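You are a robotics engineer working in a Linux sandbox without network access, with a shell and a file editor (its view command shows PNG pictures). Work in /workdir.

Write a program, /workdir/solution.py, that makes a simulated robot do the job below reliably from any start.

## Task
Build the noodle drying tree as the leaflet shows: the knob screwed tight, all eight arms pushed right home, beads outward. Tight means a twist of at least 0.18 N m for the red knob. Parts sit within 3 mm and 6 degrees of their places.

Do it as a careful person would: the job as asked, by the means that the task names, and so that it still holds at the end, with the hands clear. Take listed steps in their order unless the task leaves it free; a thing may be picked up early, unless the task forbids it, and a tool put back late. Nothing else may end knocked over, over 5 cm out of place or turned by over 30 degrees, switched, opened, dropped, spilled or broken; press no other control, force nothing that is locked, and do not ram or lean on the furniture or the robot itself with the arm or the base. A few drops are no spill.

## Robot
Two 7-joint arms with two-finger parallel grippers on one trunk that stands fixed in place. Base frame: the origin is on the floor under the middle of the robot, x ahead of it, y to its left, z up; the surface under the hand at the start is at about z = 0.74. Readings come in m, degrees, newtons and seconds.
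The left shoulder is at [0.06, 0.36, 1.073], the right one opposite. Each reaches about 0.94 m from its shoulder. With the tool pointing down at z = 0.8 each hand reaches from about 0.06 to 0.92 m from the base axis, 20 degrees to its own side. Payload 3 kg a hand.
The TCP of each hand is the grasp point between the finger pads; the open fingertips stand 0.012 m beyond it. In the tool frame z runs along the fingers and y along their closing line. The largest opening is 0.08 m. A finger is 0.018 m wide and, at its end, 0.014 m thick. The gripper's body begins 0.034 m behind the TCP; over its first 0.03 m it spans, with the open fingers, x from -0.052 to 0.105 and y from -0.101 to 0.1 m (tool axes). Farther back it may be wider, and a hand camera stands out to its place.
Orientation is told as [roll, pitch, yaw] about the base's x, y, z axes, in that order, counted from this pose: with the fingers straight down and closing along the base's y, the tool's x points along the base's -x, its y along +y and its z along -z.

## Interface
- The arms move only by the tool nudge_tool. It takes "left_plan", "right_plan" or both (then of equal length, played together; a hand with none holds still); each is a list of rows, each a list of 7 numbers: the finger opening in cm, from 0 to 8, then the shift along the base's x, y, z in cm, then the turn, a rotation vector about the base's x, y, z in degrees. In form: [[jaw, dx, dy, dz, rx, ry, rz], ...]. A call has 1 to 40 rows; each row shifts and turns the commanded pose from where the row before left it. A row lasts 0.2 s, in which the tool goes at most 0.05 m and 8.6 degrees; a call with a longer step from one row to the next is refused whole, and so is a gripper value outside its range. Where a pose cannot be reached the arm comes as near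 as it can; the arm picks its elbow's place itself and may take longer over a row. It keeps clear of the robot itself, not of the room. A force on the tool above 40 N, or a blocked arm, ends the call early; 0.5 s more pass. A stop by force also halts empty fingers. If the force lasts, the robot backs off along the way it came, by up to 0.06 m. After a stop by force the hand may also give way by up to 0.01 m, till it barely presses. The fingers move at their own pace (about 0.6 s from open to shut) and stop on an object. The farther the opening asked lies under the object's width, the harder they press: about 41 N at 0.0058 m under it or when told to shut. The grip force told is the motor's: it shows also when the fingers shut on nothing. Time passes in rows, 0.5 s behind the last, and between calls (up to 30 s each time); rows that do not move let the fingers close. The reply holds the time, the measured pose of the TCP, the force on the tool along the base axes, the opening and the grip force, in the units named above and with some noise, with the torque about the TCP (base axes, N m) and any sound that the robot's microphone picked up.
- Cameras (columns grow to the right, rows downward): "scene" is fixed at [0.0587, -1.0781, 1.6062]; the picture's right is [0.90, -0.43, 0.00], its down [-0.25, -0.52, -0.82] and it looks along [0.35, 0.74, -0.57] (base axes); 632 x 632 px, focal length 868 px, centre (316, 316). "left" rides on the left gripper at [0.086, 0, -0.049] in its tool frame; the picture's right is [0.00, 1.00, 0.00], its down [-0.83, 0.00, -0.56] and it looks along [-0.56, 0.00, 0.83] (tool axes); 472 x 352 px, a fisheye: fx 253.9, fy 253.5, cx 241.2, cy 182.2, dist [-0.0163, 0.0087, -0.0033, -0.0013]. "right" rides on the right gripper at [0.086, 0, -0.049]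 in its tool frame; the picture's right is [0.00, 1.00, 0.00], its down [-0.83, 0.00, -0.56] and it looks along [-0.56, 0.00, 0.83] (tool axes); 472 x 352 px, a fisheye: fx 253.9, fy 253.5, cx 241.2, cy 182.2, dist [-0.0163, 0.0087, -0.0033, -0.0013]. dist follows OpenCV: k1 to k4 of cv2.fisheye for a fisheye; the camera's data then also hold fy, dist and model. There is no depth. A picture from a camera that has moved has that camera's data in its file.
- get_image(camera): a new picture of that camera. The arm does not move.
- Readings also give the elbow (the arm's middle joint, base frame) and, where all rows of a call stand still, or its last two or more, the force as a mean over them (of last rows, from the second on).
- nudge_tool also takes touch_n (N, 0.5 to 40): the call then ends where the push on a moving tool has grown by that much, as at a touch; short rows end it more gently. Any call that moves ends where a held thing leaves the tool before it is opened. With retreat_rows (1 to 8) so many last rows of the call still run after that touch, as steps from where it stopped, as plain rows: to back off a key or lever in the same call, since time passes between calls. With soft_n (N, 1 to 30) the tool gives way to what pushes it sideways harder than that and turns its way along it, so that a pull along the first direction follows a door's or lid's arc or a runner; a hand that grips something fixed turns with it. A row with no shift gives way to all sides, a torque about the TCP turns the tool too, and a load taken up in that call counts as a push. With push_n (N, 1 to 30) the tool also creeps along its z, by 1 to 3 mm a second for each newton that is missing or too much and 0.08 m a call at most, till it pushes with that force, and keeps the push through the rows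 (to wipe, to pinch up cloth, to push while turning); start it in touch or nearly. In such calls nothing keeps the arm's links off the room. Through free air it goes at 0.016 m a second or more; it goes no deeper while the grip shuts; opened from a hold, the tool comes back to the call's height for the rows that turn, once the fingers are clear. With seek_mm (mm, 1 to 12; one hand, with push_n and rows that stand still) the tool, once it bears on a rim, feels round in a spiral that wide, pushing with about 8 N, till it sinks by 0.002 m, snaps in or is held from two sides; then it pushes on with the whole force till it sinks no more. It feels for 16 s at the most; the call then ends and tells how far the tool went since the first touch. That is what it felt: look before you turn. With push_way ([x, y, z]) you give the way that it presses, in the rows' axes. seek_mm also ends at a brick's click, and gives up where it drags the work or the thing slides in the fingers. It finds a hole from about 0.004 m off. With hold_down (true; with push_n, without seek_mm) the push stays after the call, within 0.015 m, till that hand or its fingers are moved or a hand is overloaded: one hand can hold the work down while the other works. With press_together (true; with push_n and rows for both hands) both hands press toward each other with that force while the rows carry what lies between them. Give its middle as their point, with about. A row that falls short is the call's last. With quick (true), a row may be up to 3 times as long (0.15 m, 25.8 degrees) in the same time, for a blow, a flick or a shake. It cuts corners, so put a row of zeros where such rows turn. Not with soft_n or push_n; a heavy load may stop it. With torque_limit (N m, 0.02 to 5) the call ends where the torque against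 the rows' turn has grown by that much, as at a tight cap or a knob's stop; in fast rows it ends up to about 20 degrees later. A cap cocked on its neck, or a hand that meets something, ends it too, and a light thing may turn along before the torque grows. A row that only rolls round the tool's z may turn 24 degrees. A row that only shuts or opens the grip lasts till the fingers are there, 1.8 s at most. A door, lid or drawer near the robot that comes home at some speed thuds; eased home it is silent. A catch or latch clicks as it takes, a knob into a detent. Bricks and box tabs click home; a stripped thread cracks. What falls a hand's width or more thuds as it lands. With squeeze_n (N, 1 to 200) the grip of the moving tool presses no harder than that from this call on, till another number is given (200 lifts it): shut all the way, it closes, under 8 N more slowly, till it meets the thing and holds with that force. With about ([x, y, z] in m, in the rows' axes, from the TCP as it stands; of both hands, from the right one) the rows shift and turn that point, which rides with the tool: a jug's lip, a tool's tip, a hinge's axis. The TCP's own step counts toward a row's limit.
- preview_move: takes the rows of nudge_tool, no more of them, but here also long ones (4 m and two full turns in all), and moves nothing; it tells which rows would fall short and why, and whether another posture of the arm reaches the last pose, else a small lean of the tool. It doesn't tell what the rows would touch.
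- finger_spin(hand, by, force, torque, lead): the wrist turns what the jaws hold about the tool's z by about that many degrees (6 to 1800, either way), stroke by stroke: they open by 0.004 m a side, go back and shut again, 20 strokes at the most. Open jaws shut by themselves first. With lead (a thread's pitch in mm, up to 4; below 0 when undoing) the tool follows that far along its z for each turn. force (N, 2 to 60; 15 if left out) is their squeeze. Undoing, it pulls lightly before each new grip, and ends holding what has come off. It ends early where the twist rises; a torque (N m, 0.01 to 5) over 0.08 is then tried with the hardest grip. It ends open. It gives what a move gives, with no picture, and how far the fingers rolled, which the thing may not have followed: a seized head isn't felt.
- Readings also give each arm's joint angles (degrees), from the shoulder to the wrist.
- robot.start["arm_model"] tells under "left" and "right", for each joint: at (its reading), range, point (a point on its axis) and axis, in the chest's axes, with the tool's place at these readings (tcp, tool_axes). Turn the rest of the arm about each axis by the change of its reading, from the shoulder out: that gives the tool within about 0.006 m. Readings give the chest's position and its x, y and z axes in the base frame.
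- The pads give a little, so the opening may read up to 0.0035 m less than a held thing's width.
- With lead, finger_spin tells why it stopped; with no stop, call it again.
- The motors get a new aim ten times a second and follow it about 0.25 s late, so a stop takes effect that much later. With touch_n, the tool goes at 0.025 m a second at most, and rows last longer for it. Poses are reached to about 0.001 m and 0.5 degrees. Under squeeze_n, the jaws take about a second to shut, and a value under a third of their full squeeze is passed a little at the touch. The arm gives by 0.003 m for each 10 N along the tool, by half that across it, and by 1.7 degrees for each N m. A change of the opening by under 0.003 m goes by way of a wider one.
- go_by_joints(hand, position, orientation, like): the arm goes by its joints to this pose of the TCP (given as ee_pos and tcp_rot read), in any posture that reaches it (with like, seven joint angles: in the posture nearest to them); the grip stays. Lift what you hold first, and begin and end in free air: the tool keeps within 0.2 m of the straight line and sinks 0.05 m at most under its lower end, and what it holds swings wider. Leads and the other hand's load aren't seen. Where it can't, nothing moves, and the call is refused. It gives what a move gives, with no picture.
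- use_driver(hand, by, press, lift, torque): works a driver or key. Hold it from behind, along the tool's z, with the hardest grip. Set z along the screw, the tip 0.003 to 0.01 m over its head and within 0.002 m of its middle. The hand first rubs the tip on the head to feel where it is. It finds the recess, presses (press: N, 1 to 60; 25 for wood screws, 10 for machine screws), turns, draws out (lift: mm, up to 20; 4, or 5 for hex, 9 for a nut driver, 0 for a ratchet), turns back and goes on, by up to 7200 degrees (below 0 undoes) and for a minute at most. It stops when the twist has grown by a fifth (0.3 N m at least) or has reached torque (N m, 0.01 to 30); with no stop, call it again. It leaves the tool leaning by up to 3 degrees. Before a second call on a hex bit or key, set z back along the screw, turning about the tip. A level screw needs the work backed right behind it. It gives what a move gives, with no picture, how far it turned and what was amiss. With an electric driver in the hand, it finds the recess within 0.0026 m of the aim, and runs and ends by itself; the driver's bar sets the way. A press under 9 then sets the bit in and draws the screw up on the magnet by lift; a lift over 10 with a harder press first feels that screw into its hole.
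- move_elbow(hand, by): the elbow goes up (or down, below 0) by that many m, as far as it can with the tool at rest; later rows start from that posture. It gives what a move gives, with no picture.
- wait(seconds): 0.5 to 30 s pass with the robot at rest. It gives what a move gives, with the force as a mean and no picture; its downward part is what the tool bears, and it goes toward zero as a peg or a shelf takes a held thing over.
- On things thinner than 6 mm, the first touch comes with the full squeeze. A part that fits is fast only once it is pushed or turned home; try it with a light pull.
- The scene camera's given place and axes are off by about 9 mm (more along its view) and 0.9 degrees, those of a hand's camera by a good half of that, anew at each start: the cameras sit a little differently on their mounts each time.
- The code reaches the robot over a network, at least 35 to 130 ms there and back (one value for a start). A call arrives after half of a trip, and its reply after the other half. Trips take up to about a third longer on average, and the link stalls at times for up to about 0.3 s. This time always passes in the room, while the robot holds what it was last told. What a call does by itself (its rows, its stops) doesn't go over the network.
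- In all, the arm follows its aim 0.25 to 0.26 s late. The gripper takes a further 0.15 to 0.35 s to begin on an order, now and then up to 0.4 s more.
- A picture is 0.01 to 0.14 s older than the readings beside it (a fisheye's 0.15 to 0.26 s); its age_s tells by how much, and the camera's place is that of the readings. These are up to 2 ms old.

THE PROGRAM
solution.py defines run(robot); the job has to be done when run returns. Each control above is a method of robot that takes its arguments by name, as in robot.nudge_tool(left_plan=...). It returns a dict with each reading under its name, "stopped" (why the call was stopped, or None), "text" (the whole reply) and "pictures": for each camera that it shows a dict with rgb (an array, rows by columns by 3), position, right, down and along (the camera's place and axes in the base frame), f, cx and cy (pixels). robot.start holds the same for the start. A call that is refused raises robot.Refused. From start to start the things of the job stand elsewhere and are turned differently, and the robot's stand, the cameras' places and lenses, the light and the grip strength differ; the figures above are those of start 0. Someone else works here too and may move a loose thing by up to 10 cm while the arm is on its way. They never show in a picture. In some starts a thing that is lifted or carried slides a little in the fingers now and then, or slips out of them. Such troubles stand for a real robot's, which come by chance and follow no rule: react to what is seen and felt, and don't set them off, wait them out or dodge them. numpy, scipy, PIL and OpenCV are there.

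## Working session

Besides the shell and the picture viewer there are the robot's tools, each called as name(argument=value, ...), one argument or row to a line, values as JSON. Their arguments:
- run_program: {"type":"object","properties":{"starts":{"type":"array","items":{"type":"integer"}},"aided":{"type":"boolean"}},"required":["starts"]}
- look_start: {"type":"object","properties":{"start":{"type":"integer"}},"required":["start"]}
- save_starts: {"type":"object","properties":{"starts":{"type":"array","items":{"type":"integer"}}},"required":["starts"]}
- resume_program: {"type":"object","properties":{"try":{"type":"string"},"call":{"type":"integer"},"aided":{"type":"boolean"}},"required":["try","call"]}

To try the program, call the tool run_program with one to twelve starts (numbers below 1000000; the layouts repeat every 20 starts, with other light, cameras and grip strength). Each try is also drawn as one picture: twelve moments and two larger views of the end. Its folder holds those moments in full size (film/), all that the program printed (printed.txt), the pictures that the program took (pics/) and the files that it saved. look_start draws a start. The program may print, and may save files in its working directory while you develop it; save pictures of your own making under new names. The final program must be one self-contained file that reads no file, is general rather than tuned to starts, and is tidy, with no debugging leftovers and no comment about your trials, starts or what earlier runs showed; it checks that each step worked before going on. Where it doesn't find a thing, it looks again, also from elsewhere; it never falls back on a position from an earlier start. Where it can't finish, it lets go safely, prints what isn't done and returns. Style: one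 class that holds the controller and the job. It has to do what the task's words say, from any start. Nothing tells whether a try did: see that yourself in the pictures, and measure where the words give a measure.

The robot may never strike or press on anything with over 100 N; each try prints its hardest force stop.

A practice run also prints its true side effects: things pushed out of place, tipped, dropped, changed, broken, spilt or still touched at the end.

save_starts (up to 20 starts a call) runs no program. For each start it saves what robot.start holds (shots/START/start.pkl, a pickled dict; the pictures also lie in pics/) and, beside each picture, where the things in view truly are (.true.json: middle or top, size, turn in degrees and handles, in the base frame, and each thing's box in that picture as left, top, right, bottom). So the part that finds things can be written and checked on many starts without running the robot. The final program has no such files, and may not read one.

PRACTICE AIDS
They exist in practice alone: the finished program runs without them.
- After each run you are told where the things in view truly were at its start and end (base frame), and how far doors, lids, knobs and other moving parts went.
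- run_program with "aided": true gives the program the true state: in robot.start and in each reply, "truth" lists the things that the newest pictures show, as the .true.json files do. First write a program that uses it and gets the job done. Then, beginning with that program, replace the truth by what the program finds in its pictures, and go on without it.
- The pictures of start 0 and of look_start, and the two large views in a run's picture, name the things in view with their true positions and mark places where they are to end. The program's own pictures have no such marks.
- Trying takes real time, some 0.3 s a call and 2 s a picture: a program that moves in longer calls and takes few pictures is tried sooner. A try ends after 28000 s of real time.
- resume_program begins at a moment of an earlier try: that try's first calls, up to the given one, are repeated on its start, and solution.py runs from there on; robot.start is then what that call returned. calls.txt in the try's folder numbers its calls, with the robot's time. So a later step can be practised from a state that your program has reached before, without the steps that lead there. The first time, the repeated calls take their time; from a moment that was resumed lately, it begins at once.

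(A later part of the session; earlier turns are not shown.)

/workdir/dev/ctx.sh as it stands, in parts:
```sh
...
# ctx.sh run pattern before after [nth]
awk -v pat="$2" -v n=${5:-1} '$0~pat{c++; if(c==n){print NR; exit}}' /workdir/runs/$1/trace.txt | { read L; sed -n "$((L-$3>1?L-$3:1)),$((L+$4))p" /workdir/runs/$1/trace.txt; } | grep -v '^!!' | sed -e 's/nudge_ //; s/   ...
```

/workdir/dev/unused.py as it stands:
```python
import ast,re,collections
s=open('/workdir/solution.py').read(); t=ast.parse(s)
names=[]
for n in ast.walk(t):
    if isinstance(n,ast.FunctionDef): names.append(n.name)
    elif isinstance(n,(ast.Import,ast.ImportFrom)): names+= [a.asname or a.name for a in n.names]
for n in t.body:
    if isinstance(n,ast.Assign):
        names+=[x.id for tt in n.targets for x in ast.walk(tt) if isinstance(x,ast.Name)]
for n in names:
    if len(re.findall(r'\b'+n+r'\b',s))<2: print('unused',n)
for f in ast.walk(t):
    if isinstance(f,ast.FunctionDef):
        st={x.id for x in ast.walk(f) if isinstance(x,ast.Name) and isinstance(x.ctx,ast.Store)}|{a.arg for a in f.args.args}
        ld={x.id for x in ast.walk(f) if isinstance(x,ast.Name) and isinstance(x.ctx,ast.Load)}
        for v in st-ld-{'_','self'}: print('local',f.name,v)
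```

```bash
cd /workdir; n=$(grep -n SETBACK runs/060_start1030/trace.txt | head -1 | cut -d: -f1); p=$(grep -n "^plan_arm" runs/060_start1030/trace.txt | awk -F: -v n=$n '$1<n{l=$1} END{print l}'); sed -n "${p},$((n+1))p" runs/060_start1030/trace.txt | sed -E "s/q\[[^]]*\]//; s/'push_way.*//; s/ +/ /g; s/\(right hand\)//; s/nudge_ //" | cut -c1-135 | grep -v "^route_costs\|^!!" | head -64
```

```text
plan_arm right hole 7 rod 0 grip [-2.2 -3.1 81.4]z[ 0.54 0.77 -0.34]x-125.0 roll -55 cost 1.4 (0.9s)
 #400 t851 r n34 p[ 694.4 -296.3 825.7] F[0.3, -0.1, 0.4] w0.0218 
 #402 picture 67 right drying arm in tool [-11.01 0.25 62.99] tilt 90 TRUE hub [754. -94.] 96.0 1:0.2/3 0:0.3/2 2:0.5/3 3:0.2/3
refine arm sup 0.94 sh[0.94 0.97] sc 0.20 d[ 0.09 -0.23 0.01 0. -0. -0.11] [ 614.6 -309.2 762.4]z[ 0.99 0.16 -0. ]x-80.8 (0.0s)
 #403 t854 r n8 p[ 695.1 -295.8 793.2] F[0.1, 0.4, -0.4] w0.0218 {'touch_n': 6} 
 #404 t856 r n2 p[ 695.3 -295.9 794.5] F[0.4, 0.0, -0.1] w0.0218 
 #405 t858 r n9 p[ 694.8 -296.1 766.4] F[1.3, -0.3, -0.9] w0.0218 {'touch_n': 3} 
 #406 t860 r n4 p[ 694.8 -296.1 766.3] F[-0.1, 0.1, 0.6] w0.0091 
 #407 t862 r n7 p[ 694.6 -296. 806.6] F[0.8, 0.9, -0.5] w0.0091 
 #409 t865 r n12 p[ 855.6 -179.6 1042. ] F[0.0, 0.2, 0.2] w0.0091 
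 #411 picture 68 right drying arm in tool [10.24 -0.12 7.27] tilt 90 TRUE hub [754. -94.] 96.0 1:0.2/3 0:0.3/2 2:0.5/3 3:0.2/3
measure_load arm n1 first sup 0.78 sh[0.78 nan] sc 0.20 change [-0.4 -0.2 2.69][-0.01 -0.06 0.04]
see_fitted hub True sup 0.71 sh[0.71] sc 0.47 d[-0. 0. -0.01 -0.35 0.06 -0. ] hub [754.4 -93.1 949.6]z[-0. 0.02 1. ]x6.0 (0.0s)
 #412 t869 r n8 p[ 855.5 -180.9 1008.8] F[-0.1, 0.7, 0.0] w0.0091 {'touch_n': 5} 
 #414 picture 69 right drying arm in tool [10.05 0.38 7.27] tilt 89 TRUE hub [754. -94.] 96.0 1:0.2/3 0:0.3/2 2:0.5/3 3:0.2/3
measure_load arm n1 first sup 0.84 sh[0.84 nan] sc 0.20 change [-0.12 -0.11 1.05][ 0. -0.01 0. ]
see_fitted hub True sup 0.73 sh[0.73] sc 0.30 d[-0. -0. -0. 0.02 0.11 -0. ] hub [754.8 -93.1 949.6]z[0. 0.02 1. ]x6.0 (0.0s)
 #415 t872 r n9 p[ 855.8 -181.6 970. ] F[1.0, 0.6, 0.0] w0.0091 {'touch_n': 5} 
 #416 t874 r n3 p[ 850.5 -177.1 971.8] F[0.6, -0.2, 0.0] w0.0091 {'touch_n': 6} 
 #417 t875 r n2 p[ 849.4 -177.2 970.7] F[-0.2, 0.3, -1.0] w0.0091 
shortfall 30.7 (0.0s)
 #418 t878 r n40 p[ 839.5 -170.5 971. ] F[0.0, -1.9, -0.4] w0.0091 {'touch_n': 3} row 12 : touch 
shortfall 18.8 (0.0s)
 #419 t881 r n12 p[ 836.7 -167.3 970.4] F[2.0, -2.2, -1.5] w0.0091 {'push_n': 3.5, 
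shortfall 14.6 (0.0s)
 #420 t884 r n12 p[ 836.1 -166.8 970.4] F[1.7, -2.4, -1.5] w0.0091 {'push_n': 3.5, 
shortfall 13.9 (0.0s)
 #421 t887 r n12 p[ 835.6 -166.4 970.1] F[3.2, -2.6, -1.4] w0.0091 {'push_n': 3.5, 
shortfall 13.2 (0.0s)
shortfall 13.2 (0.0s)
 #422 t889 r n7 p[ 848.3 -176.9 969.4] F[0.8, -0.1, 0.2] w0.0091 
 #423 t890 r n3 p[ 848.9 -176.3 974.9] F[-0.7, 0.3, -0.1] w0.0091 {'touch_n': 6} 
 #424 t891 r n2 p[ 849. -176.6 976. ] F[0.6, -0.1, -0.2] w0.0091 
shortfall 30.2 (0.0s)
 #425 t894 r n40 p[ 840.4 -169.9 975.8] F[1.3, -0.9, -0.5] w0.0091 {'touch_n': 3} row 12 : touch 
shortfall 19.3 (0.0s)
 #426 t898 r n12 p[ 838.1 -169. 975.9] F[1.7, -2.3, 0.0] w0.0091 {'push_n': 3.5, 
shortfall 17.0 (0.0s)
 #427 t900 r n12 p[ 837.8 -168.7 975.8] F[1.7, -2.9, 0.0] w0.0091 {'push_n': 3.5, 
shortfall 16.6 (0.0s)
shortfall 16.6 (0.0s)
 #428 t902 r n6 p[ 847.4 -176.3 975.7] F[-0.2, 0.3, 0.1] w0.0091 
 #429 t904 r n3 p[ 848.4 -175.7 967. ] F[-0.4, -0.7, -0.4] w0.0091 {'touch_n': 6} 
 #430 t905 r n2 p[ 848.9 -176.6 967.1] F[-0.3, 0.0, 0.7] w0.0091 
 #431 t906 r n2 p[ 850.1 -177.2 966.9] F[-0.5, 0.1, 0.2] w0.0091 
shortfall 31.2 (0.0s)
 #432 t909 r n40 p[ 839.9 -170.5 967.8] F[0.3, -0.6, 0.3] w0.0091 {'touch_n': 3} row 12 : touch 
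shortfall 19.0 (0.0s)
 #433 t912 r n12 p[ 836.2 -167.2 967.6] F[3.5, -1.4, 0.6] w0.0091 {'push_n': 3.5, 
shortfall 14.1 (0.0s)
 #434 t915 r n12 p[ 836.6 -166.7 968.4] F[2.8, -1.8, 2.0] w0.0091 {'push_n': 3.5, 
shortfall 14.1 (0.0s)
shortfall 14.1 (0.0s)
 #435 t917 r n7 p[ 848.5 -176.3 967.5] F[0.0, 0.7, 0.3] w0.0091 
 #436 t918 r n2 p[ 850.9 -172.9 969.4] F[0.4, 0.1, -0.2] w0.0091 {'touch_n': 6} 
 #437 t919 r n2 p[ 851.9 -174.4 969.5] F[0.2, 0.2, -0.7] w0.0091 
 #438 t920 r n2 p[ 852.9 -173.9 970.4] F[-0.8, -0.9, -0.4] w0.0091 
shortfall 31.4 (0.0s)
 #439 t924 r n40 p[ 840.7 -165.2 970.4] F[-0.7, -1.1, -0.9] w0.0091 {'touch_n': 3} row 14 : touch 
shortfall 16.4 (0.0s)
 #440 t926 r n12 p[ 838.9 -163.9 970.2] F[1.3, -2.4, -0.6] w0.0091 {'push_n': 3.5, 
shortfall 14.2 (0.0s)
 #441 t930 r n12 p[ 838.1 -164.1 969.7] F[1.9, -2.7, -0.6] w0.0091 {'push_n': 3.5, 
shortfall 13.7 (0.0s)
```

```bash
cd /workdir && ls dev src && cat dev/final.sh && wc -l src/*.py && python3 dev/unused.py; awk 'length>120' src/*.py | head
```

```text
dev:
D.pkl
Dl.pkl
a.png
b.png
base.py
base2.py
bd.py
bench.pkl
bench.py
c1.py
cam.py
casts.pkl
casts.py
casts2.py
cl.py
ctx.sh
e1.py
e10.py
e11.py
e12.py
e2.py
e3.py
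e4.py
e5.py
e6.py
e7.py
e8.py
e9.py
ed.py
eng.py
final.sh
final_031.py
final_049.py
ft.py
h1.py
h2.py
hooks.py
ih.py
k1.py
k2.py
kn.py
lat.py
lat2.py
lay.pkl
lay.py
lv.py
lv0.py
m0.png
m12.png
m18.png
m6.png
margins.py
mk.sh
mkbench.py
mont.py
mv.py
off.py
off0r.npy
pl.py
q.py
r1.py
r10.py
r11.py
r2.py
r3.py
r4.py
r5.py
r6.py
r7.py
r8.py
r9.py
res.sh
rv.py
sc.py
show.py
src_026
src_031
src_034
src_037
src_047
src_059
sum.sh
t1.py
t2.py
t3.py
t4.py
t5.py
t6.py
t7.py
tr.sh
unused.py
v1.py
v2.py
var1.py
var2.py
var3.py
vv.py
wu.npy
wu.py
yw.py

src:
a_geom.py
b_vision.py
c_class.py
d_job.py
#!/bin/bash
cd /workdir; cat src/a_geom.py src/b_vision.py src/c_class.py src/d_job.py > solution.py
printf '\n\ndef run(robot):\n    TreeBuilder(robot).build()\n' >> solution.py
python3 -c "import solution" && rm -rf __pycache__ && wc -l solution.py
  247 src/a_geom.py
  386 src/b_vision.py
  562 src/c_class.py
  550 src/d_job.py
 1745 total
unused _os
unused _resume
unused run
unused __getattr__
unused _at
```

```bash
cd /workdir && dev/final.sh && cp solution.py dev/final_061.py && python3 dev/unused.py; cat src/a_geom.py
```

```text
1749 solution.py
unused run
unused __init__
"""Builds the noodle drying tree: post into the foot, hub, knob, then the eight arms.

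Lengths are in metres and angles in degrees. A pose is a 4 x 4 matrix. Every part has its own
frame with z along its axis and the origin at the end that goes in first.
"""
import contextlib
import functools
import itertools
from collections import Counter
from types import SimpleNamespace

import cv2
import numpy as np
from scipy import ndimage
from scipy.optimize import linear_sum_assignment
from scipy.spatial.transform import Rotation

HANDS = ("left", "right")
OTHER = {"left": "right", "right": "left"}
UP = np.array([0.0, 0.0, 1.0])
inv = np.linalg.inv
norm = np.linalg.norm


# ---------------------------------------------------------------- poses

def unit(v):
    return v / np.maximum(norm(v, axis=-1, keepdims=True), 1e-12)


def move(*offset):
    pose = np.eye(4)
    pose[:3, 3] = np.ravel(offset)
    return pose


def turn(*vector):
    pose = np.eye(4)
    pose[:3, :3] = Rotation.from_rotvec(np.ravel(vector), degrees=True).as_matrix()
    return pose


def yawed(angle):
    return turn(0, 0, angle)


def rotvec(poses):
    return Rotation.from_matrix(poses[..., :3, :3]).as_rotvec(degrees=True)


def apply(pose, points):
    return np.asarray(points) @ np.swapaxes(pose[..., :3, :3], -1, -2) + (
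        pose[..., None, :3, 3] if pose.ndim > 2 else pose[:3, 3])


def heading(vector):
    return np.degrees(np.arctan2(vector[1], vector[0]))


def wrap(angle, period=360):
    return (angle + period / 2) % period - period / 2


def twist_between(start, end):
    """The part of the turn from start to end that goes about the vertical."""
    quat = Rotation.from_matrix(end[:3, :3] @ start[:3, :3].T).as_quat()
    return wrap(2 * np.degrees(np.arctan2(quat[2], quat[3])))


def rows_to(start, end, step, way_round=0):
    """Poses on the straight way to end and one more at rest; way_round adds whole turns about the vertical."""
    twist = twist_between(start, end)
    tilt = rotvec(yawed(-twist) @ end @ inv(start))
    twist += 360 * way_round
    offset = end[:3, 3] - start[:3, 3]
    count = int(np.ceil(max(norm(offset) / step, np.hypot(twist, norm(tilt)) / 7.5, 1e-3)))
    shares = np.minimum(np.arange(1, count + 2) / count, 1)[:, None]
    turns = Rotation.from_rotvec(shares * UP * twist, degrees=True) * Rotation.from_rotvec(shares * tilt, degrees=True)
    poses = np.tile(np.eye(4), (count + 1, 1, 1))
    poses[:, :3, :3] = turns.as_matrix() @ start[:3, :3]
    poses[:, :3, 3] = start[:3, 3] + shares * offset
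    return poses


def evened(poses):
    """The rows after the first pose, with overlong ones split and no more than one at rest in a row."""
    rows, resting = [], True
    for start, end in zip(poses, poses[1:]):
        still = np.allclose(start, end, atol=1e-6)
        if norm((end - start)[:3, 3]) > 0.048:
            rows.extend(rows_to(start, end, 0.045)[:-1])
        elif not (still and resting):
            rows.append(end)
        resting = still
    return np.array(rows or poses[-1:])


def with_midpoints(series):
    """Rows of values with the mean of each two neighbours put between them."""
    doubled = np.repeat(series, 2, axis=1)
    return (doubled[:, 1:] + doubled[:, :-1]) / 2


DOWN = turn(0, 180, 0)
LYING = turn(0, 90, 0)


# ---------------------------------------------------------------- the robot's arms and hands

EASY_POSTURE = np.array([0.0, 15, 0, 120, 0, 50, 0])
CAMERA_MOUNT = move(0.086, 0, -0.049) @ turn(0, -34.17, 0) @ yawed(90)
PALM_BOXES = np.array([
    [[-0.030, -0.103, -0.105], [0.030, 0.103, -0.034]],
    [[-0.052, -0.040, -0.085], [0.000, 0.040, -0.043]],
    [[0.000, -0.022, -0.095], [0.112, 0.022, -0.049]],
    [[-0.045, -0.045, -0.200], [0.045, 0.045, -0.100]],
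])


def finger_boxes(opening):
    half = opening / 2
    one = np.array([[[-0.009, half, -0.020], [0.009, half + 0.014, 0.012]],
                    [[-0.011, half, -0.036], [0.011, half + 0.026, -0.020]]])
    return np.concatenate([one, np.sort(one * [1, -1, 1], axis=1)])


def arm_from_model(model, chest):
    tool = move(model["tcp"])
    tool[:3, :3] = Rotation.from_matrix(np.array(model["tool_axes"]).T).as_matrix()
    axes = unit(np.array(model["axis"]) @ chest[:3, :3].T)
    low, high = np.array(model["range"]).T
    return SimpleNamespace(at=np.array(model["at"]), low=low, high=high, axes=axes,
                           points=apply(chest, model["point"]), tool=chest @ tool,
                           cross=np.cross(np.eye(3), axes[:, None]))


def forward(arm, joints):
    """Tool poses and the joints' points and axes for a batch of joint angles."""
    angles = np.radians(joints - arm.at)[..., None, None]
    turns = np.eye(3) + np.sin(angles) * arm.cross + (1 - np.cos(angles)) * (arm.cross @ arm.cross)
    steps = np.tile(np.eye(4), (len(joints), 7, 1, 1))
    steps[..., :3, :3] = turns
    steps[..., :3, 3] = arm.points - np.einsum("njab,jb->nja", turns, arm.points)
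    for j in range(1, 7):
        steps[:, j] = steps[:, j - 1] @ steps[:, j]
    points = np.einsum("njab,jb->nja", steps[..., :3, :3], arm.points) + steps[..., :3, 3]
    return steps[:, 6] @ arm.tool, points, np.einsum("njab,jb->nja", steps[..., :3, :3], arm.axes)


def inverse(arm, goals, joints, rounds, relax=0.0, free_roll=False):
    """Damped least squares from the given joints; returns the joints and what is still missing."""
    low, high = arm.low.copy(), arm.high.copy()
    if free_roll:
        low[6], high[6] = -np.inf, np.inf
    for round_no in range(rounds + 1):
        tools, points, axes = forward(arm, joints)
        change = goals[:, :3, :3] @ np.swapaxes(tools[:, :3, :3], 1, 2)
        error = np.c_[goals[:, :3, 3] - tools[:, :3, 3], 0.2 * np.radians(rotvec(change))]
        miss = norm(error, axis=1)
        if round_no == rounds:
            break
        error *= np.minimum(1, 0.1 / np.maximum(miss, 1e-9))[:, None]
        jacobian = np.concatenate([np.cross(axes, tools[:, None, :3, 3] - points), 0.2 * axes], 2)
        pull = np.radians(EASY_POSTURE - joints) * [0.3, 0, 1, 0, 0.3, 0, 0] * relax * (round_no < rounds - 4)
        error -= np.einsum("nja,nj->na", jacobian, pull)
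        gram = np.swapaxes(jacobian, 1, 2) @ jacobian + 2e-4 * np.eye(6)
        step = pull + (jacobian @ np.linalg.solve(gram, error[..., None]))[..., 0]
        joints = np.clip(joints + np.degrees(np.clip(step, -0.5, 0.5)), low, high)
    if free_roll:
        middle = (arm.low[6] + arm.high[6]) / 2
        joints[:, 6] = middle + wrap(joints[:, 6] - middle)
    return joints, miss


def posture_for(arm, goals):
    """The relaxed, elbow-up joint angles for each goal, and by how much they miss it."""
    offset = goals[:, :3, 3] - arm.points[0]
    bearing = np.degrees(np.arctan2(offset[:, 1], offset[:, 0]))
    seed = np.tile(EASY_POSTURE, (len(goals), 1))
    zero = forward(arm, EASY_POSTURE[None])[0][0, :3, 3] - arm.points[0]
    seed[:, 0] = wrap(bearing - heading(zero)) * arm.axes[0, 2]
    tools, _, axes = forward(arm, seed)
    change = Rotation.from_matrix(goals[:, :3, :3] @ np.swapaxes(tools[:, :3, :3], 1, 2)).as_quat()
    seed[:, 6] = 2 * np.degrees(np.arctan2((change[:, :3] * axes[:, 6]).sum(1), change[:, 3]))
    return inverse(arm, goals, seed, 22, relax=0.4, free_roll=True)


def strain(arm, joints, miss):
    """Cost of postures: out of reach, near a joint's end, nearly stretched, with the wrist about to flip, or
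    folded up with the wrist rolled far, where the robot swings its elbow round."""
    room = np.minimum(joints - arm.low, arm.high - joints)
    tight = np.maximum(0, 1 - room / [20, 15, 20, 8, 20, 15, 20])
    stretched = np.maximum(0, (70 - joints[:, 3]) / 28)
    flipping = np.where(joints[:, 5] > 0, 8 * np.maximum(0, 1 - joints[:, 5] / 35) ** 2, 40)
    rolled = 1 - 2 * room[:, 6] / (arm.high[6] - arm.low[6])
    swinging = 4 * np.clip((joints[:, 3] - 150) / 15, 0, 1) * rolled ** 2
    return 6 * (tight ** 2).sum(1) + 3 * stretched ** 3 + flipping + swinging + 4000 * np.maximum(0, miss - 0.0015)


def link_balls(arm, joints):
    """Balls (centres, radii) that cover the wrist and the forearm, which bulges towards the robot's middle."""
    tools, points, axes = forward(arm, joints)
    wrist, side = points[:, 5], -np.sign(arm.points[0, 1]) * axes[:, 5]
    back = axes[:, 4] * np.sign(((points[:, 3] - wrist) * axes[:, 4]).sum(1))[:, None]
    centres = [tools[:, :3, 3] - length * tools[:, :3, 2] for length in (0.21, 0.245)]
    centres += [wrist + length * back + out * side
                for length, out in ((0, 0), (0, 0.075), (0.07, 0.07), (0.14, 0.045), (0.22, 0.01), (0.3, 0))]
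    return np.stack(centres, 1), np.array([0.055, 0.055, 0.06, 0.06, 0.06, 0.06, 0.065, 0.065])


def parking_of(arm, table):
    """Where an idle hand waits: its pose, the arm's posture there, and generous balls round the arm."""
    shoulder = arm.points[0]
    pose = move(shoulder[0] + 0.3, shoulder[1] + 0.14 * np.sign(shoulder[1]), table + 0.4) @ DOWN
    joints = posture_for(arm, pose[None])[0]
    centres, radii = link_balls(arm, joints)
    palm = apply(pose, [[0, -0.06, -0.05], [0, 0.06, -0.05], [0.07, 0, -0.07], [0, 0, -0.13]])
    upper_arm = np.linspace(shoulder, forward(arm, joints)[1][0, 3], 5)
    return SimpleNamespace(pose=pose, joints=joints[0], balls=np.r_[
        np.c_[centres[0], radii + 0.025], np.c_[palm, np.full(4, 0.085)], np.c_[upper_arm, np.full(5, 0.11)]])


def box_gaps(tools, boxes, balls):
    """Distance from each ball to the nearest of the boxes, for each tool pose."""
    local = ((balls[:, :3] - tools[:, None, :3, 3]) @ tools[:, :3, :3]).astype(np.float32)
    nearest = np.full(local.shape[:2], np.inf, np.float32)
    for low, high in boxes.astype(np.float32):
        outside = np.maximum(np.abs(local - (low + high) / 2) - (high - low) / 2, 0)
        nearest = np.minimum(nearest, np.einsum("nmk,nmk->nm", outside, outside))
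    return np.sqrt(nearest) - balls[:, 3]


def ball_gaps(centres, radii, balls):
    """Distance from each ball to the nearest of a moving set of balls, for each place of the set."""
    squares = ((centres ** 2).sum(2)[..., None] + (balls[:, :3] ** 2).sum(1) - 2 * centres @ balls[:, :3].T)
    return (np.sqrt(np.maximum(squares, 0)) - radii[:, None]).min(1) - balls[:, 3]


def lowest(tools, boxes):
    middle, half = boxes.mean(1), (boxes[:, 1] - boxes[:, 0]) / 2
    return (tools[:, 2, 3, None] + tools[:, 2, :3] @ middle.T - np.abs(tools[:, 2, :3]) @ half.T).min(1)


def squeeze(gap, wanted):
    """Cost of a gap that is smaller than wanted; steep once the things would touch."""
    short = np.maximum(0, 1 - gap / wanted)
    return 4 * short ** 2 + np.where(gap <= 0, 30 - 2000 * gap, 0)
```

```bash
cd /workdir && cat src/b_vision.py
```

```text
# ---------------------------------------------------------------- the parts

SOCKET_FLOOR, SOCKET_TOP = 0.025, 0.055
POST_SHOULDER, POST_LENGTH = 0.185, 0.231
HUB_RADIUS, HUB_HEIGHT, HOLE_HEIGHT, HOLE_BOTTOM = 0.038, 0.038, 0.013, 0.014
ARM_MIDDLE, BEAD_PLACE, REST_HEIGHT, THREAD_TRAVEL = 0.069, 0.130, 0.0227, 0.006
DROOP = 2.2

EDGE_COLOURS = {
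    "green": (-0.3, 1, -0.7), "wood": (1, 0, -1), "red": (1, -1, 0), "dark": (-0.33, -0.34, -0.33),
    "light": (0.33, 0.34, 0.33), "brown": (-0.2, -0.4, -0.4),
}


def solid(profile_mm, sides, colour, cut_off=()):
    """A turned or square body, given as (height, radius) pairs, with its convex edges but those that are cut off."""
    z, r = np.array(profile_mm, float).T / 1000
    angle = (np.arange(sides) + 0.5) * 2 * np.pi / sides
    corner = r * (np.sqrt(2) if sides == 4 else 1)
    corners = np.stack([np.outer(corner, np.cos(angle)), np.outer(corner, np.sin(angle)),
                        np.outer(z, np.ones(sides))], -1)
    facing, dz, dr = angle + np.pi / sides, np.diff(z), np.diff(r)
    faces = unit(np.stack([np.outer(dz, np.cos(facing)), np.outer(dz, np.sin(facing)),
                           np.outer(-dr, np.ones(sides))], -1))
    cap = np.tile(UP, (1, sides, 1))
    bands = np.concatenate([-cap, faces, cap])
    ring, rising = np.diff(np.arctan2(np.r_[-1, -dr, 1], np.r_[0, dz, 0])) > 1e-6, dz > 1e-4
    ring[list(cut_off)] = False
    pairs = [(corners[ring], corners[:-1][rising]), (np.roll(corners, -1, 1)[ring], corners[1:][rising]),
             (bands[:-1][ring], faces[rising]), (bands[1:][ring], np.roll(faces, 1, 1)[rising])]
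    edges = [np.concatenate([half.reshape(-1, 3) for half in pair]) for pair in pairs]
    return SimpleNamespace(z=z, r=r, square=sides == 4, colour=colour, edges=edges)


def mouth(pose, radius_mm, square):
    """The rim of a dark hole that opens along the pose's z."""
    if square:
        outward = np.repeat([[1.0, 0, 0], [0, 1, 0], [-1, 0, 0], [0, -1, 0]], 9, 0)
        points = outward + np.tile(np.linspace(-0.8, 0.8, 9), 4)[:, None] * np.cross(UP, outward)
    else:
        angle = np.arange(16) * np.pi / 8
        points = outward = np.c_[np.cos(angle), np.sin(angle), 0 * angle]
    return SimpleNamespace(colour="dark", edges=None, facing=pose[:3, 2],
                           points=apply(pose, points * radius_mm / 1000), outward=outward @ pose[:3, :3].T)


def hole_pose(number):
    """Where an arm sits in the hub's frame when it is right home."""
    return yawed(45 * number) @ move(HOLE_BOTTOM, 0, HOLE_HEIGHT) @ LYING


def drooping(angle):
    """From an arm's seat to the hole's lip, over which the arm hangs down by this angle."""
    return move(-0.0004, 0, HUB_RADIUS - HOLE_BOTTOM) @ turn(0, angle, 0)


SHAPES = {
    "foot": [solid([(0, 85), (22.4, 85), (22.9, 84.5)], 96, "light"),
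             solid([(19, 21), (55, 21)], 4, "brown"), mouth(move(0, 0, SOCKET_TOP), 12.5, True)],
    "post": [solid([(0, 10.2), (1.8, 12), (185, 12), (185.01, 7), (219, 7), (222, 4)], 4, "wood")],
    "hub": [solid([(0, 38), (25.3, 38), (25.31, 16.8), (38, 16.8)], 64, "green"),
            mouth(move(0, 0, HUB_HEIGHT), 7.3, True)]
           + [mouth(hole_pose(k) @ move(0, 0, 0.0236), 6.8, False) for k in range(8)],
    "knob": [solid([(0, 12), (10, 12), (10.01, 12.6), (12.3, 16), (25.6, 16), (31, 11.8), (34, 5)], 48, "red")],
    "arm": [solid([(0, 3.5), (1.5, 5), (123, 5)], 48, "wood"),
            solid([(130 - 8.6 * np.cos(a), 8.7 * np.sin(a)) for a in np.radians(np.arange(15, 180, 15))], 24, "red")],
}

# What shows well of the parts in the hand, and once they are built in.
HELD_SHAPES = dict(SHAPES, knob=[
    solid([(0.2, 11.8), (10, 11.8), (10.01, 12.6), (12.3, 15.8), (16, 15.8)], 48, "red", cut_off=[-1])])
FITTED_SHAPES = {
    "post": [solid([(30, 12), (185, 12), (185.01, 7), (219, 7), (222, 4)], 4, "wood")],
    "hub": SHAPES["hub"][:1],
    "knob": SHAPES["knob"],
    "arm": [solid([(26, 5), (123, 5)], 48, "wood", cut_off=[0, -1]), SHAPES["arm"][1]],
}
SEATS = {"post": np.eye(4), "hub": move(0, 0, POST_SHOULDER), "knob": move(0, 0, POST_SHOULDER + HUB_HEIGHT)}


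def balls_along(first, last, radius, pitch=0.008):
    z = np.linspace(first, last, int(np.ceil((last - first) / pitch)) + 1)
    return np.c_[0 * z, 0 * z, z, radius + 0 * z]


def balls_round(z, ring, radius, count):
    angle = np.arange(count) * 2 * np.pi / count
    return np.c_[ring * np.cos(angle), ring * np.sin(angle), z + 0 * angle, radius + 0 * angle]


BULK = {
    "foot": np.r_[balls_round(0.009, 0.072, 0.016, 24), balls_round(0.009, 0.045, 0.016, 14),
                  balls_round(0.044, 0.016, 0.015, 8)],
    "post": np.r_[balls_along(0.012, 0.173, 0.016, 0.014), balls_along(0.19, 0.222, 0.01)],
    "hub": np.r_[balls_round(0.013, 0.025, 0.014, 16), balls_round(0.03, 0.008, 0.01, 6)],
    "knob": balls_along(0.01, 0.018, 0.017),
    "arm": np.r_[balls_along(0.004, 0.12, 0.0055), balls_along(BEAD_PLACE, BEAD_PLACE, 0.009)],
}


def bulk(kind, pose):
    return np.c_[apply(pose, BULK[kind][:, :3]), BULK[kind][:, 3]]


def middle_of(kind, pose):
    return apply(pose, BULK[kind][:, :3].mean(0))


def rings(*radii):
    angle = np.arange(12) * np.pi / 6
    return np.concatenate([radius * np.c_[np.cos(angle + radius), np.sin(angle + radius)] for radius in radii])


def lines(first, last, *sides):
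    return np.array([(u, v) for u in np.linspace(first, last, 8) for v in sides], float)


# How each part looks from above: its resting pose, the number of headings to try, the place on its
# axis that is searched for, and spots round that place (in mm) that must or must not have a tint.
PATTERNS = {
    "foot": (np.eye(4), 1, 0, [
        ("white", True, rings(50, 65, 76)), ("table", True, rings(95, 102)), ("white", False, rings(4, 12))]),
    "hub": (np.eye(4), 1, 0, [
        ("green", True, rings(14, 24, 33)), ("green", False, rings(45, 52)), ("white", False, rings(46, 53))]),
    "knob": (np.eye(4), 1, 0, [
        ("red", True, rings(5, 12)), ("red", True, rings(13)), ("red", False, rings(22, 28)),
        ("white", False, rings(23, 29)), ("wood", False, rings(20, 26))]),
    "post": (move(0, 0, 0.012) @ LYING, 120, 0.1, [
        ("wood", True, rings(4, 9)), ("wood", True, lines(-96, -40, -8, 8)), ("wood", True, lines(20, 80, -8, 8)),
        ("wood", True, lines(60, 116, -3, 3)), ("wood", False, lines(92, 120, -12, 12)),
        ("wood", False, lines(-98, 80, -21, 21)), ("wood", False, lines(-120, -105, -6, 6))]),
    "arm": (move(0, 0, REST_HEIGHT) @ LYING, 180, BEAD_PLACE, [
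        ("red", True, rings(2, 4.5)), ("wood", True, lines(-126, -70, -2, 2)), ("wood", True, lines(-65, -13, -2, 2)),
        ("red", False, rings(15)), ("wood", False, lines(-125, -15, -12, 12))]),
}


# ---------------------------------------------------------------- pictures

TABLE_COLOUR = np.array([60, 79, 98], np.float32)


def nudged(values):
    """A small pose change from three shifts in mm and three turns in degrees."""
    return move(np.asarray(values[:3]) / 1000) @ turn(values[3:6])


def project(lens, points):
    """Pixels of points that are given in the fisheye camera's own axes."""
    across = norm(points[..., :2], axis=-1) + 1e-12
    angle = np.minimum(np.arctan2(across, points[..., 2]), 1.5)
    bent = angle * np.polyval(np.r_[lens.dist[::-1], 1], angle ** 2)
    return points[..., :2] * (bent / across)[..., None] * lens.focal + lens.centre


def sample(image, pixels):
    flat = pixels.reshape(-1, pixels.shape[-2], 2).astype(np.float32)
    values = cv2.remap(image, flat[..., 0], flat[..., 1], cv2.INTER_LINEAR)
    return values.reshape(pixels.shape[:-1] + image.shape[2:])


def clear_pixels(lens, size, mount, opening):
    """Marks the pixels that show the room rather than the hand or the lens's dark corners."""
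    mask = np.zeros(size, np.uint8)
    cv2.circle(mask, tuple(int(c) for c in lens.centre), int(1.05 * lens.focal[0]), 1, -1)
    mask[:3], mask[-3:], mask[:, :3], mask[:, -3:] = 0, 0, 0, 0
    grid = np.array(list(itertools.product(np.linspace(0, 1, 3), repeat=3)))
    knuckle = np.array([[-0.011, opening / 2 + 0.01, -0.036], [0.011, opening / 2 + 0.035, -0.026]])
    boxes = [*finger_boxes(opening), PALM_BOXES[0], knuckle, np.sort(knuckle * [1, -1, 1], axis=0)]
    for low, high in boxes:
        corners = project(lens, apply(inv(mount), low - 0.001 + grid * (high - low + 0.002)))
        if high[1] - low[1] < 0.1:
            cv2.fillConvexPoly(mask, cv2.convexHull(np.round(corners).astype(np.int32)), 0)
    return mask.astype(np.float32)


def masked(view, camera, balls):
    """The view without the pixels that the balls cover."""
    clear, local = view.clear.copy(), apply(inv(camera), balls[:, :3])
    radii = 1.15 * view.lens.focal[0] * balls[:, 3] / norm(local, axis=1)
    for pixel, radius in zip(project(view.lens, local), radii):
        cv2.circle(clear, (round(pixel[0]), round(pixel[1])), round(radius) + 2, 0, -1)
    return SimpleNamespace(**{**vars(view), "clear": clear})


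def work_area_colour(rgb, clear, lens, camera, table):
    """The table's colour as this camera renders it, from a picture that shows much of the work area."""
    xs, ys = np.meshgrid(np.arange(0.3, 0.75, 0.01), np.arange(-0.5, 0.5, 0.01))
    pixels = project(lens, apply(inv(camera), np.stack([xs, ys, np.full_like(xs, table)], -1)))
    return np.median(sample(rgb, pixels)[sample(clear, pixels) > 0.99], 0)


def rebalanced(rgb, gains):
    """The gains that give the table its usual colour, going on from gains that nearly do."""
    red, green, blue = np.moveaxis(rgb * gains, -1, 0)
    table = (blue > 1.25 * red) & (blue > 1.08 * green) & (red + green + blue > 100)
    return TABLE_COLOUR / np.median(rgb[table], 0) if table.mean() > 0.08 else gains


def tints(rgb):
    """How much each pixel of a white-balanced picture looks like each material, from 0 to 1."""
    def above(value, limit, soft):
        return np.clip((value - limit) / soft + 0.5, 0, 1)

    red, green, blue = np.moveaxis(np.log(rgb + 8), -1, 0)
    warm, cool, bright = red - green, blue - green, green - np.log(TABLE_COLOUR[1] + 8)
    return {
        "table": above(-warm, 0.12, 0.06) * above(cool, 0.07, 0.06),
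        "white": above(bright, 0.25, 0.15) * above(0.13, abs(warm), 0.06) * above(0.14, abs(cool), 0.06),
        "green": above(-warm, 0.14, 0.08) * above(-cool, 0.03, 0.08),
        "red": above(warm, 0.45, 0.15) * above(cool, -0.14, 0.08) * above(red, np.log(65), 0.3),
        "wood": above(warm, 0.05, 0.06) * above(0.42, warm, 0.1) * above(-cool, 0.1, 0.06) * above(bright, -0.4, 0.3),
    }


def seen_from_above(views, cameras, xs, ys, height):
    """Maps of the tints on a level plane, blended from the views in which each spot shows."""
    plane = np.stack([*np.meshgrid(xs, ys), np.full((len(ys), len(xs)), height)], -1)
    total, maps = 1e-6, {}
    for view, camera in zip(views, cameras):
        local = apply(inv(camera), plane)
        pixels = project(view.lens, local)
        weight = (sample(view.well_clear, pixels) > 0.99) * (0.4 / norm(local, axis=-1)) ** 8
        total = total + weight
        for name, image in view.tints.items():
            maps[name] = maps.get(name, 0) + weight * sample(image, pixels)
    return {name: (values / total).astype(np.float32) for name, values in maps.items()}


def match_pattern(kind, maps, xs, ys, table):
    """All places in the maps that look like the part, best first, as (score, pose) pairs."""
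    resting, headings, middle, pattern = PATTERNS[kind]
    pitch, border = 1000 * (xs[1] - xs[0]), 60
    width = len(xs) + 2 * border
    flat = {name: np.pad(maps[name], border).ravel() for name, _, _ in pattern}

    def rate(cells, terms, angle):
        score = 1
        for name, wanted, spots in terms:
            steps = np.round(spots @ yawed(angle)[:2, :2].T / pitch).astype(int) @ [1, width]
            share = flat[name][cells[:, None] + steps].mean(1)
            score = score * (share if wanted else 1 - share)
        return score

    cells = np.flatnonzero(np.pad(maps["on table"], border))
    rough = rate(cells, pattern[:1], 0)
    cells = cells[np.argsort(-rough)[:min(30000 // min(headings, 15), (rough > 0.4).sum())]]
    scores = np.array([rate(cells, pattern, k * 360 / headings) for k in range(headings)])
    best, places = scores.max(0), np.c_[xs[cells % width - border], ys[cells // width - border]]
    found = []
    while len(best) and best.max() > 0.22:
        k = best.argmax()
        place = move(*places[k], table) @ yawed(scores[:, k].argmax() * 360 / headings)
        found.append((float(best[k]), place @ resting @ move(0, 0, -middle)))
        best[norm(places - places[k], axis=1) < (0.016 if kind == "arm" else 0.06)] = 0
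    return found


def table_area(table_tint):
    """The rectangle round the largest patch of the table's colour."""
    labels, _ = ndimage.label(ndimage.binary_opening(table_tint > 0.5, iterations=2))
    area = np.zeros(labels.shape, np.uint8)
    if labels.any():
        rows, columns = np.nonzero(labels == np.bincount(labels[labels > 0]).argmax())
        corners = cv2.boxPoints(cv2.minAreaRect(np.c_[columns, rows].astype(np.int32)))
        cv2.fillConvexPoly(area, np.round(corners).astype(np.int32), 1)
    return area > 0


def standing_things(views, cameras, table):
    """Balls over everything that stands on the table: what no view can see past to the table."""
    xs, ys, heights = np.arange(0.1, 1.3, 0.02), np.arange(-0.9, 0.9, 0.02), np.arange(0.01, 0.29, 0.025)
    grid = np.stack(np.meshgrid(xs, ys, table + heights, indexing="ij"), -1).transpose(2, 1, 0, 3)
    free = np.zeros(grid.shape[:3], bool)
    for view, camera in zip(views, cameras):
        free |= sample(view.tints["table"] * view.well_clear, project(view.lens, apply(inv(camera), grid))) > 0.5
    ceiling = 0.035 + 2.4 * 0.02 * ndimage.distance_transform_edt(~free[0])
    filled = np.logical_and.accumulate(~free, 0) & (heights[:, None, None] < ceiling)
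    filled &= ndimage.binary_erosion(table_area(free[0] * 1.0), iterations=2)
    shell = filled & ~ndimage.binary_erosion(filled, border_value=1)
    return np.c_[grid[shell], np.full(shell.sum(), 0.01)]


def contour(piece, eye):
    """Points on a piece's outline as seen from eye, with the outward direction across the line of sight at each."""
    if piece.edges is None:
        shown = slice(None if unit(eye - piece.points.mean(0)) @ piece.facing > 0.4 else 0)
        outward = unit(np.cross(np.cross(piece.facing, piece.outward), eye - piece.points))
        return piece.points[shown], outward[shown]
    first, last, one, other = piece.edges
    a, b = ((eye - first) * one).sum(1), ((eye - first) * other).sum(1)
    rim = a * b < 0
    first, last = first[rim], last[rim]
    outward = unit(abs(b[rim, None]) * one[rim] + abs(a[rim, None]) * other[rim])
    counts = np.maximum(1, np.round(norm(last - first, axis=1) / 0.0015)).astype(int)
    edge = np.repeat(np.arange(len(counts)), counts)
    share = (np.arange(counts.sum()) - np.repeat(np.cumsum(counts) - counts, counts) + 0.5) / counts[edge]
    return first[edge] + share[:, None] * (last - first)[edge], outward[edge]


def outline(shape, pose, view):
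    """The visible outline of a shape whose pose is given in the camera's axes."""
    eye = inv(pose)[:3, 3]
    rows = []
    for number, piece in enumerate(shape):
        points, outward = contour(piece, eye)
        steps = np.arange(0.005 if piece.edges is None else -0.1, 0.1, 0.002)
        sight = (points + 0.0006 * outward)[:, None] + unit(eye - points)[:, None] * steps[:, None]
        shown = np.ones(len(points), bool)
        for other in shape:
            if other.edges is not None:
                radius = abs(sight[..., :2]).max(-1) if other.square else norm(sight[..., :2], axis=-1)
                inside = radius < np.interp(sight[..., 2], other.z, other.r, left=-1, right=-1)
                shown &= ~(inside & ((steps > 0) | (other.colour == piece.colour))).any(1)
        rows.append((points[shown], outward[shown], np.full(shown.sum(), number)))
    points, outward, pieces = (np.concatenate(column) for column in zip(*rows))
    pixels = project(view.lens, apply(pose, points))
    along = project(view.lens, apply(pose, points + 1e-4 * unit(np.cross(outward, eye - points)))) - pixels
    normals = unit(along[:, ::-1] * [1, -1])
    shown = sample(view.clear, pixels[None])[0] > 0.99 if len(points) else np.zeros(0, bool)
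    return points[shown], pixels[shown], normals[shown], pieces[shown]


def edge_offsets(view, pixels, normals, colours, reach):
    """How far along each normal the strongest fitting edge lies, and whether there is one. The camera draws hue
    more coarsely than brightness, so what the white balance mixed of the one into the other is taken out."""
    steps = np.arange(-reach - 2, reach + 2.01, 0.5)
    colours = colours - (colours @ (view.gains - view.gains.mean()))[:, None] / (3 * view.gains)
    line = pixels[:, None] + normals[:, None] * steps[:, None]
    side = normals[:, None, ::-1] * [-1, 1]
    profile = sum((sample(view.rgb, line + k * side) * colours[:, None]).sum(-1) for k in (-1, 0, 1)) / 3
    fall = -2 * ndimage.gaussian_filter1d(profile, 1.5, axis=1, order=1)
    peak = fall[:, 3:-3].argmax(1) + 3
    before, top, after = (fall[np.arange(len(peak)), peak + k] for k in (-1, 0, 1))
    offsets = steps[peak] + 0.25 * (before - after) / np.minimum(before - 2 * top + after, -1e-6)
    return offsets, (top > 2.5) & (top >= before) & (top >= after)


def fit_outline(shape, views, place, spread, reaches):
    """Moves a shape until its outline lies on the pictures' edges.

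    place(values, view) gives the shape's pose in that view's camera; the values start at zero and
    are expected within spread. Returns them with the share of the outline that found its edge.
    """
    spread = np.array(spread, float)
    values = np.zeros(len(spread))
    colours = np.array([EDGE_COLOURS[piece.colour] for piece in shape])
    for reach in reaches:
        slopes, offsets, found, pieces = [], [], [], []
        for view in views:
            points, pixels, normals, piece = outline(shape, place(values, view), view)
            if len(points):
                offset, good = edge_offsets(view, pixels, normals, colours[piece], reach)
                moved = [project(view.lens, apply(place(values + 0.01 * step, view), points))
                         for step in np.diag(spread)]
                slopes.append(((np.array(moved) - pixels) * normals).sum(2).T / 0.01)
                offsets.append(offset), found.append(good), pieces.append(piece)
        if sum(map(len, offsets)) < 20:
            return SimpleNamespace(values=values, support=0.0, shares=np.zeros(len(shape)), scatter=np.inf)
        slopes, offsets, found, pieces = map(np.concatenate, (slopes, offsets, found, pieces))
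        step = np.zeros(len(spread))
        for scale in np.geomspace(reach, max(0.4, reach / 6), 12):
            weights = 0.5 * found / (1 + ((offsets - slopes @ step) / scale) ** 2) ** 2
            step = np.linalg.solve(slopes.T @ (slopes * weights[:, None]) + np.eye(len(spread)),
                                   slopes.T @ (weights * offsets) - values / spread)
        values = values + step * spread
    misses = np.where(found, abs(offsets - slopes @ step), np.inf)
    shares = np.array([np.mean(misses[pieces == k] < 1) if (pieces == k).sum() > 7 else np.nan
                       for k in range(len(shape))])
    return SimpleNamespace(values=values, support=np.mean(misses < 1), shares=shares, scatter=np.median(misses))


def bore_offset(view, hub, hole):
    """The degrees by which a hole's black bore lies off its place round the hub, times a weight; and the weight."""
    angles, heights = np.meshgrid(np.arange(-17, 17.1, 0.5), HOLE_HEIGHT + np.arange(-0.005, 0.0061, 0.001))
    radius, pose = HUB_RADIUS - 0.0012, hub @ yawed(45 * hole)
    wall = np.stack([radius * np.cos(np.radians(angles)), radius * np.sin(np.radians(angles)), heights], -1)
    eye = unit(inv(pose)[:3, 3] - [HUB_RADIUS, 0, HOLE_HEIGHT])
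    pixels = project(view.lens, apply(pose, wall))
    if eye[0] < max(0.12, 1.3 * abs(eye[1])) or sample(view.clear, pixels).min() < 0.99:
        return np.zeros(2)
    shade = sample(view.rgb[..., 1], pixels)
    dark = np.maximum(0, 0.5 - shade / np.percentile(shade, 75))
    return np.array([(dark * angles).mean(), dark.mean()])
```

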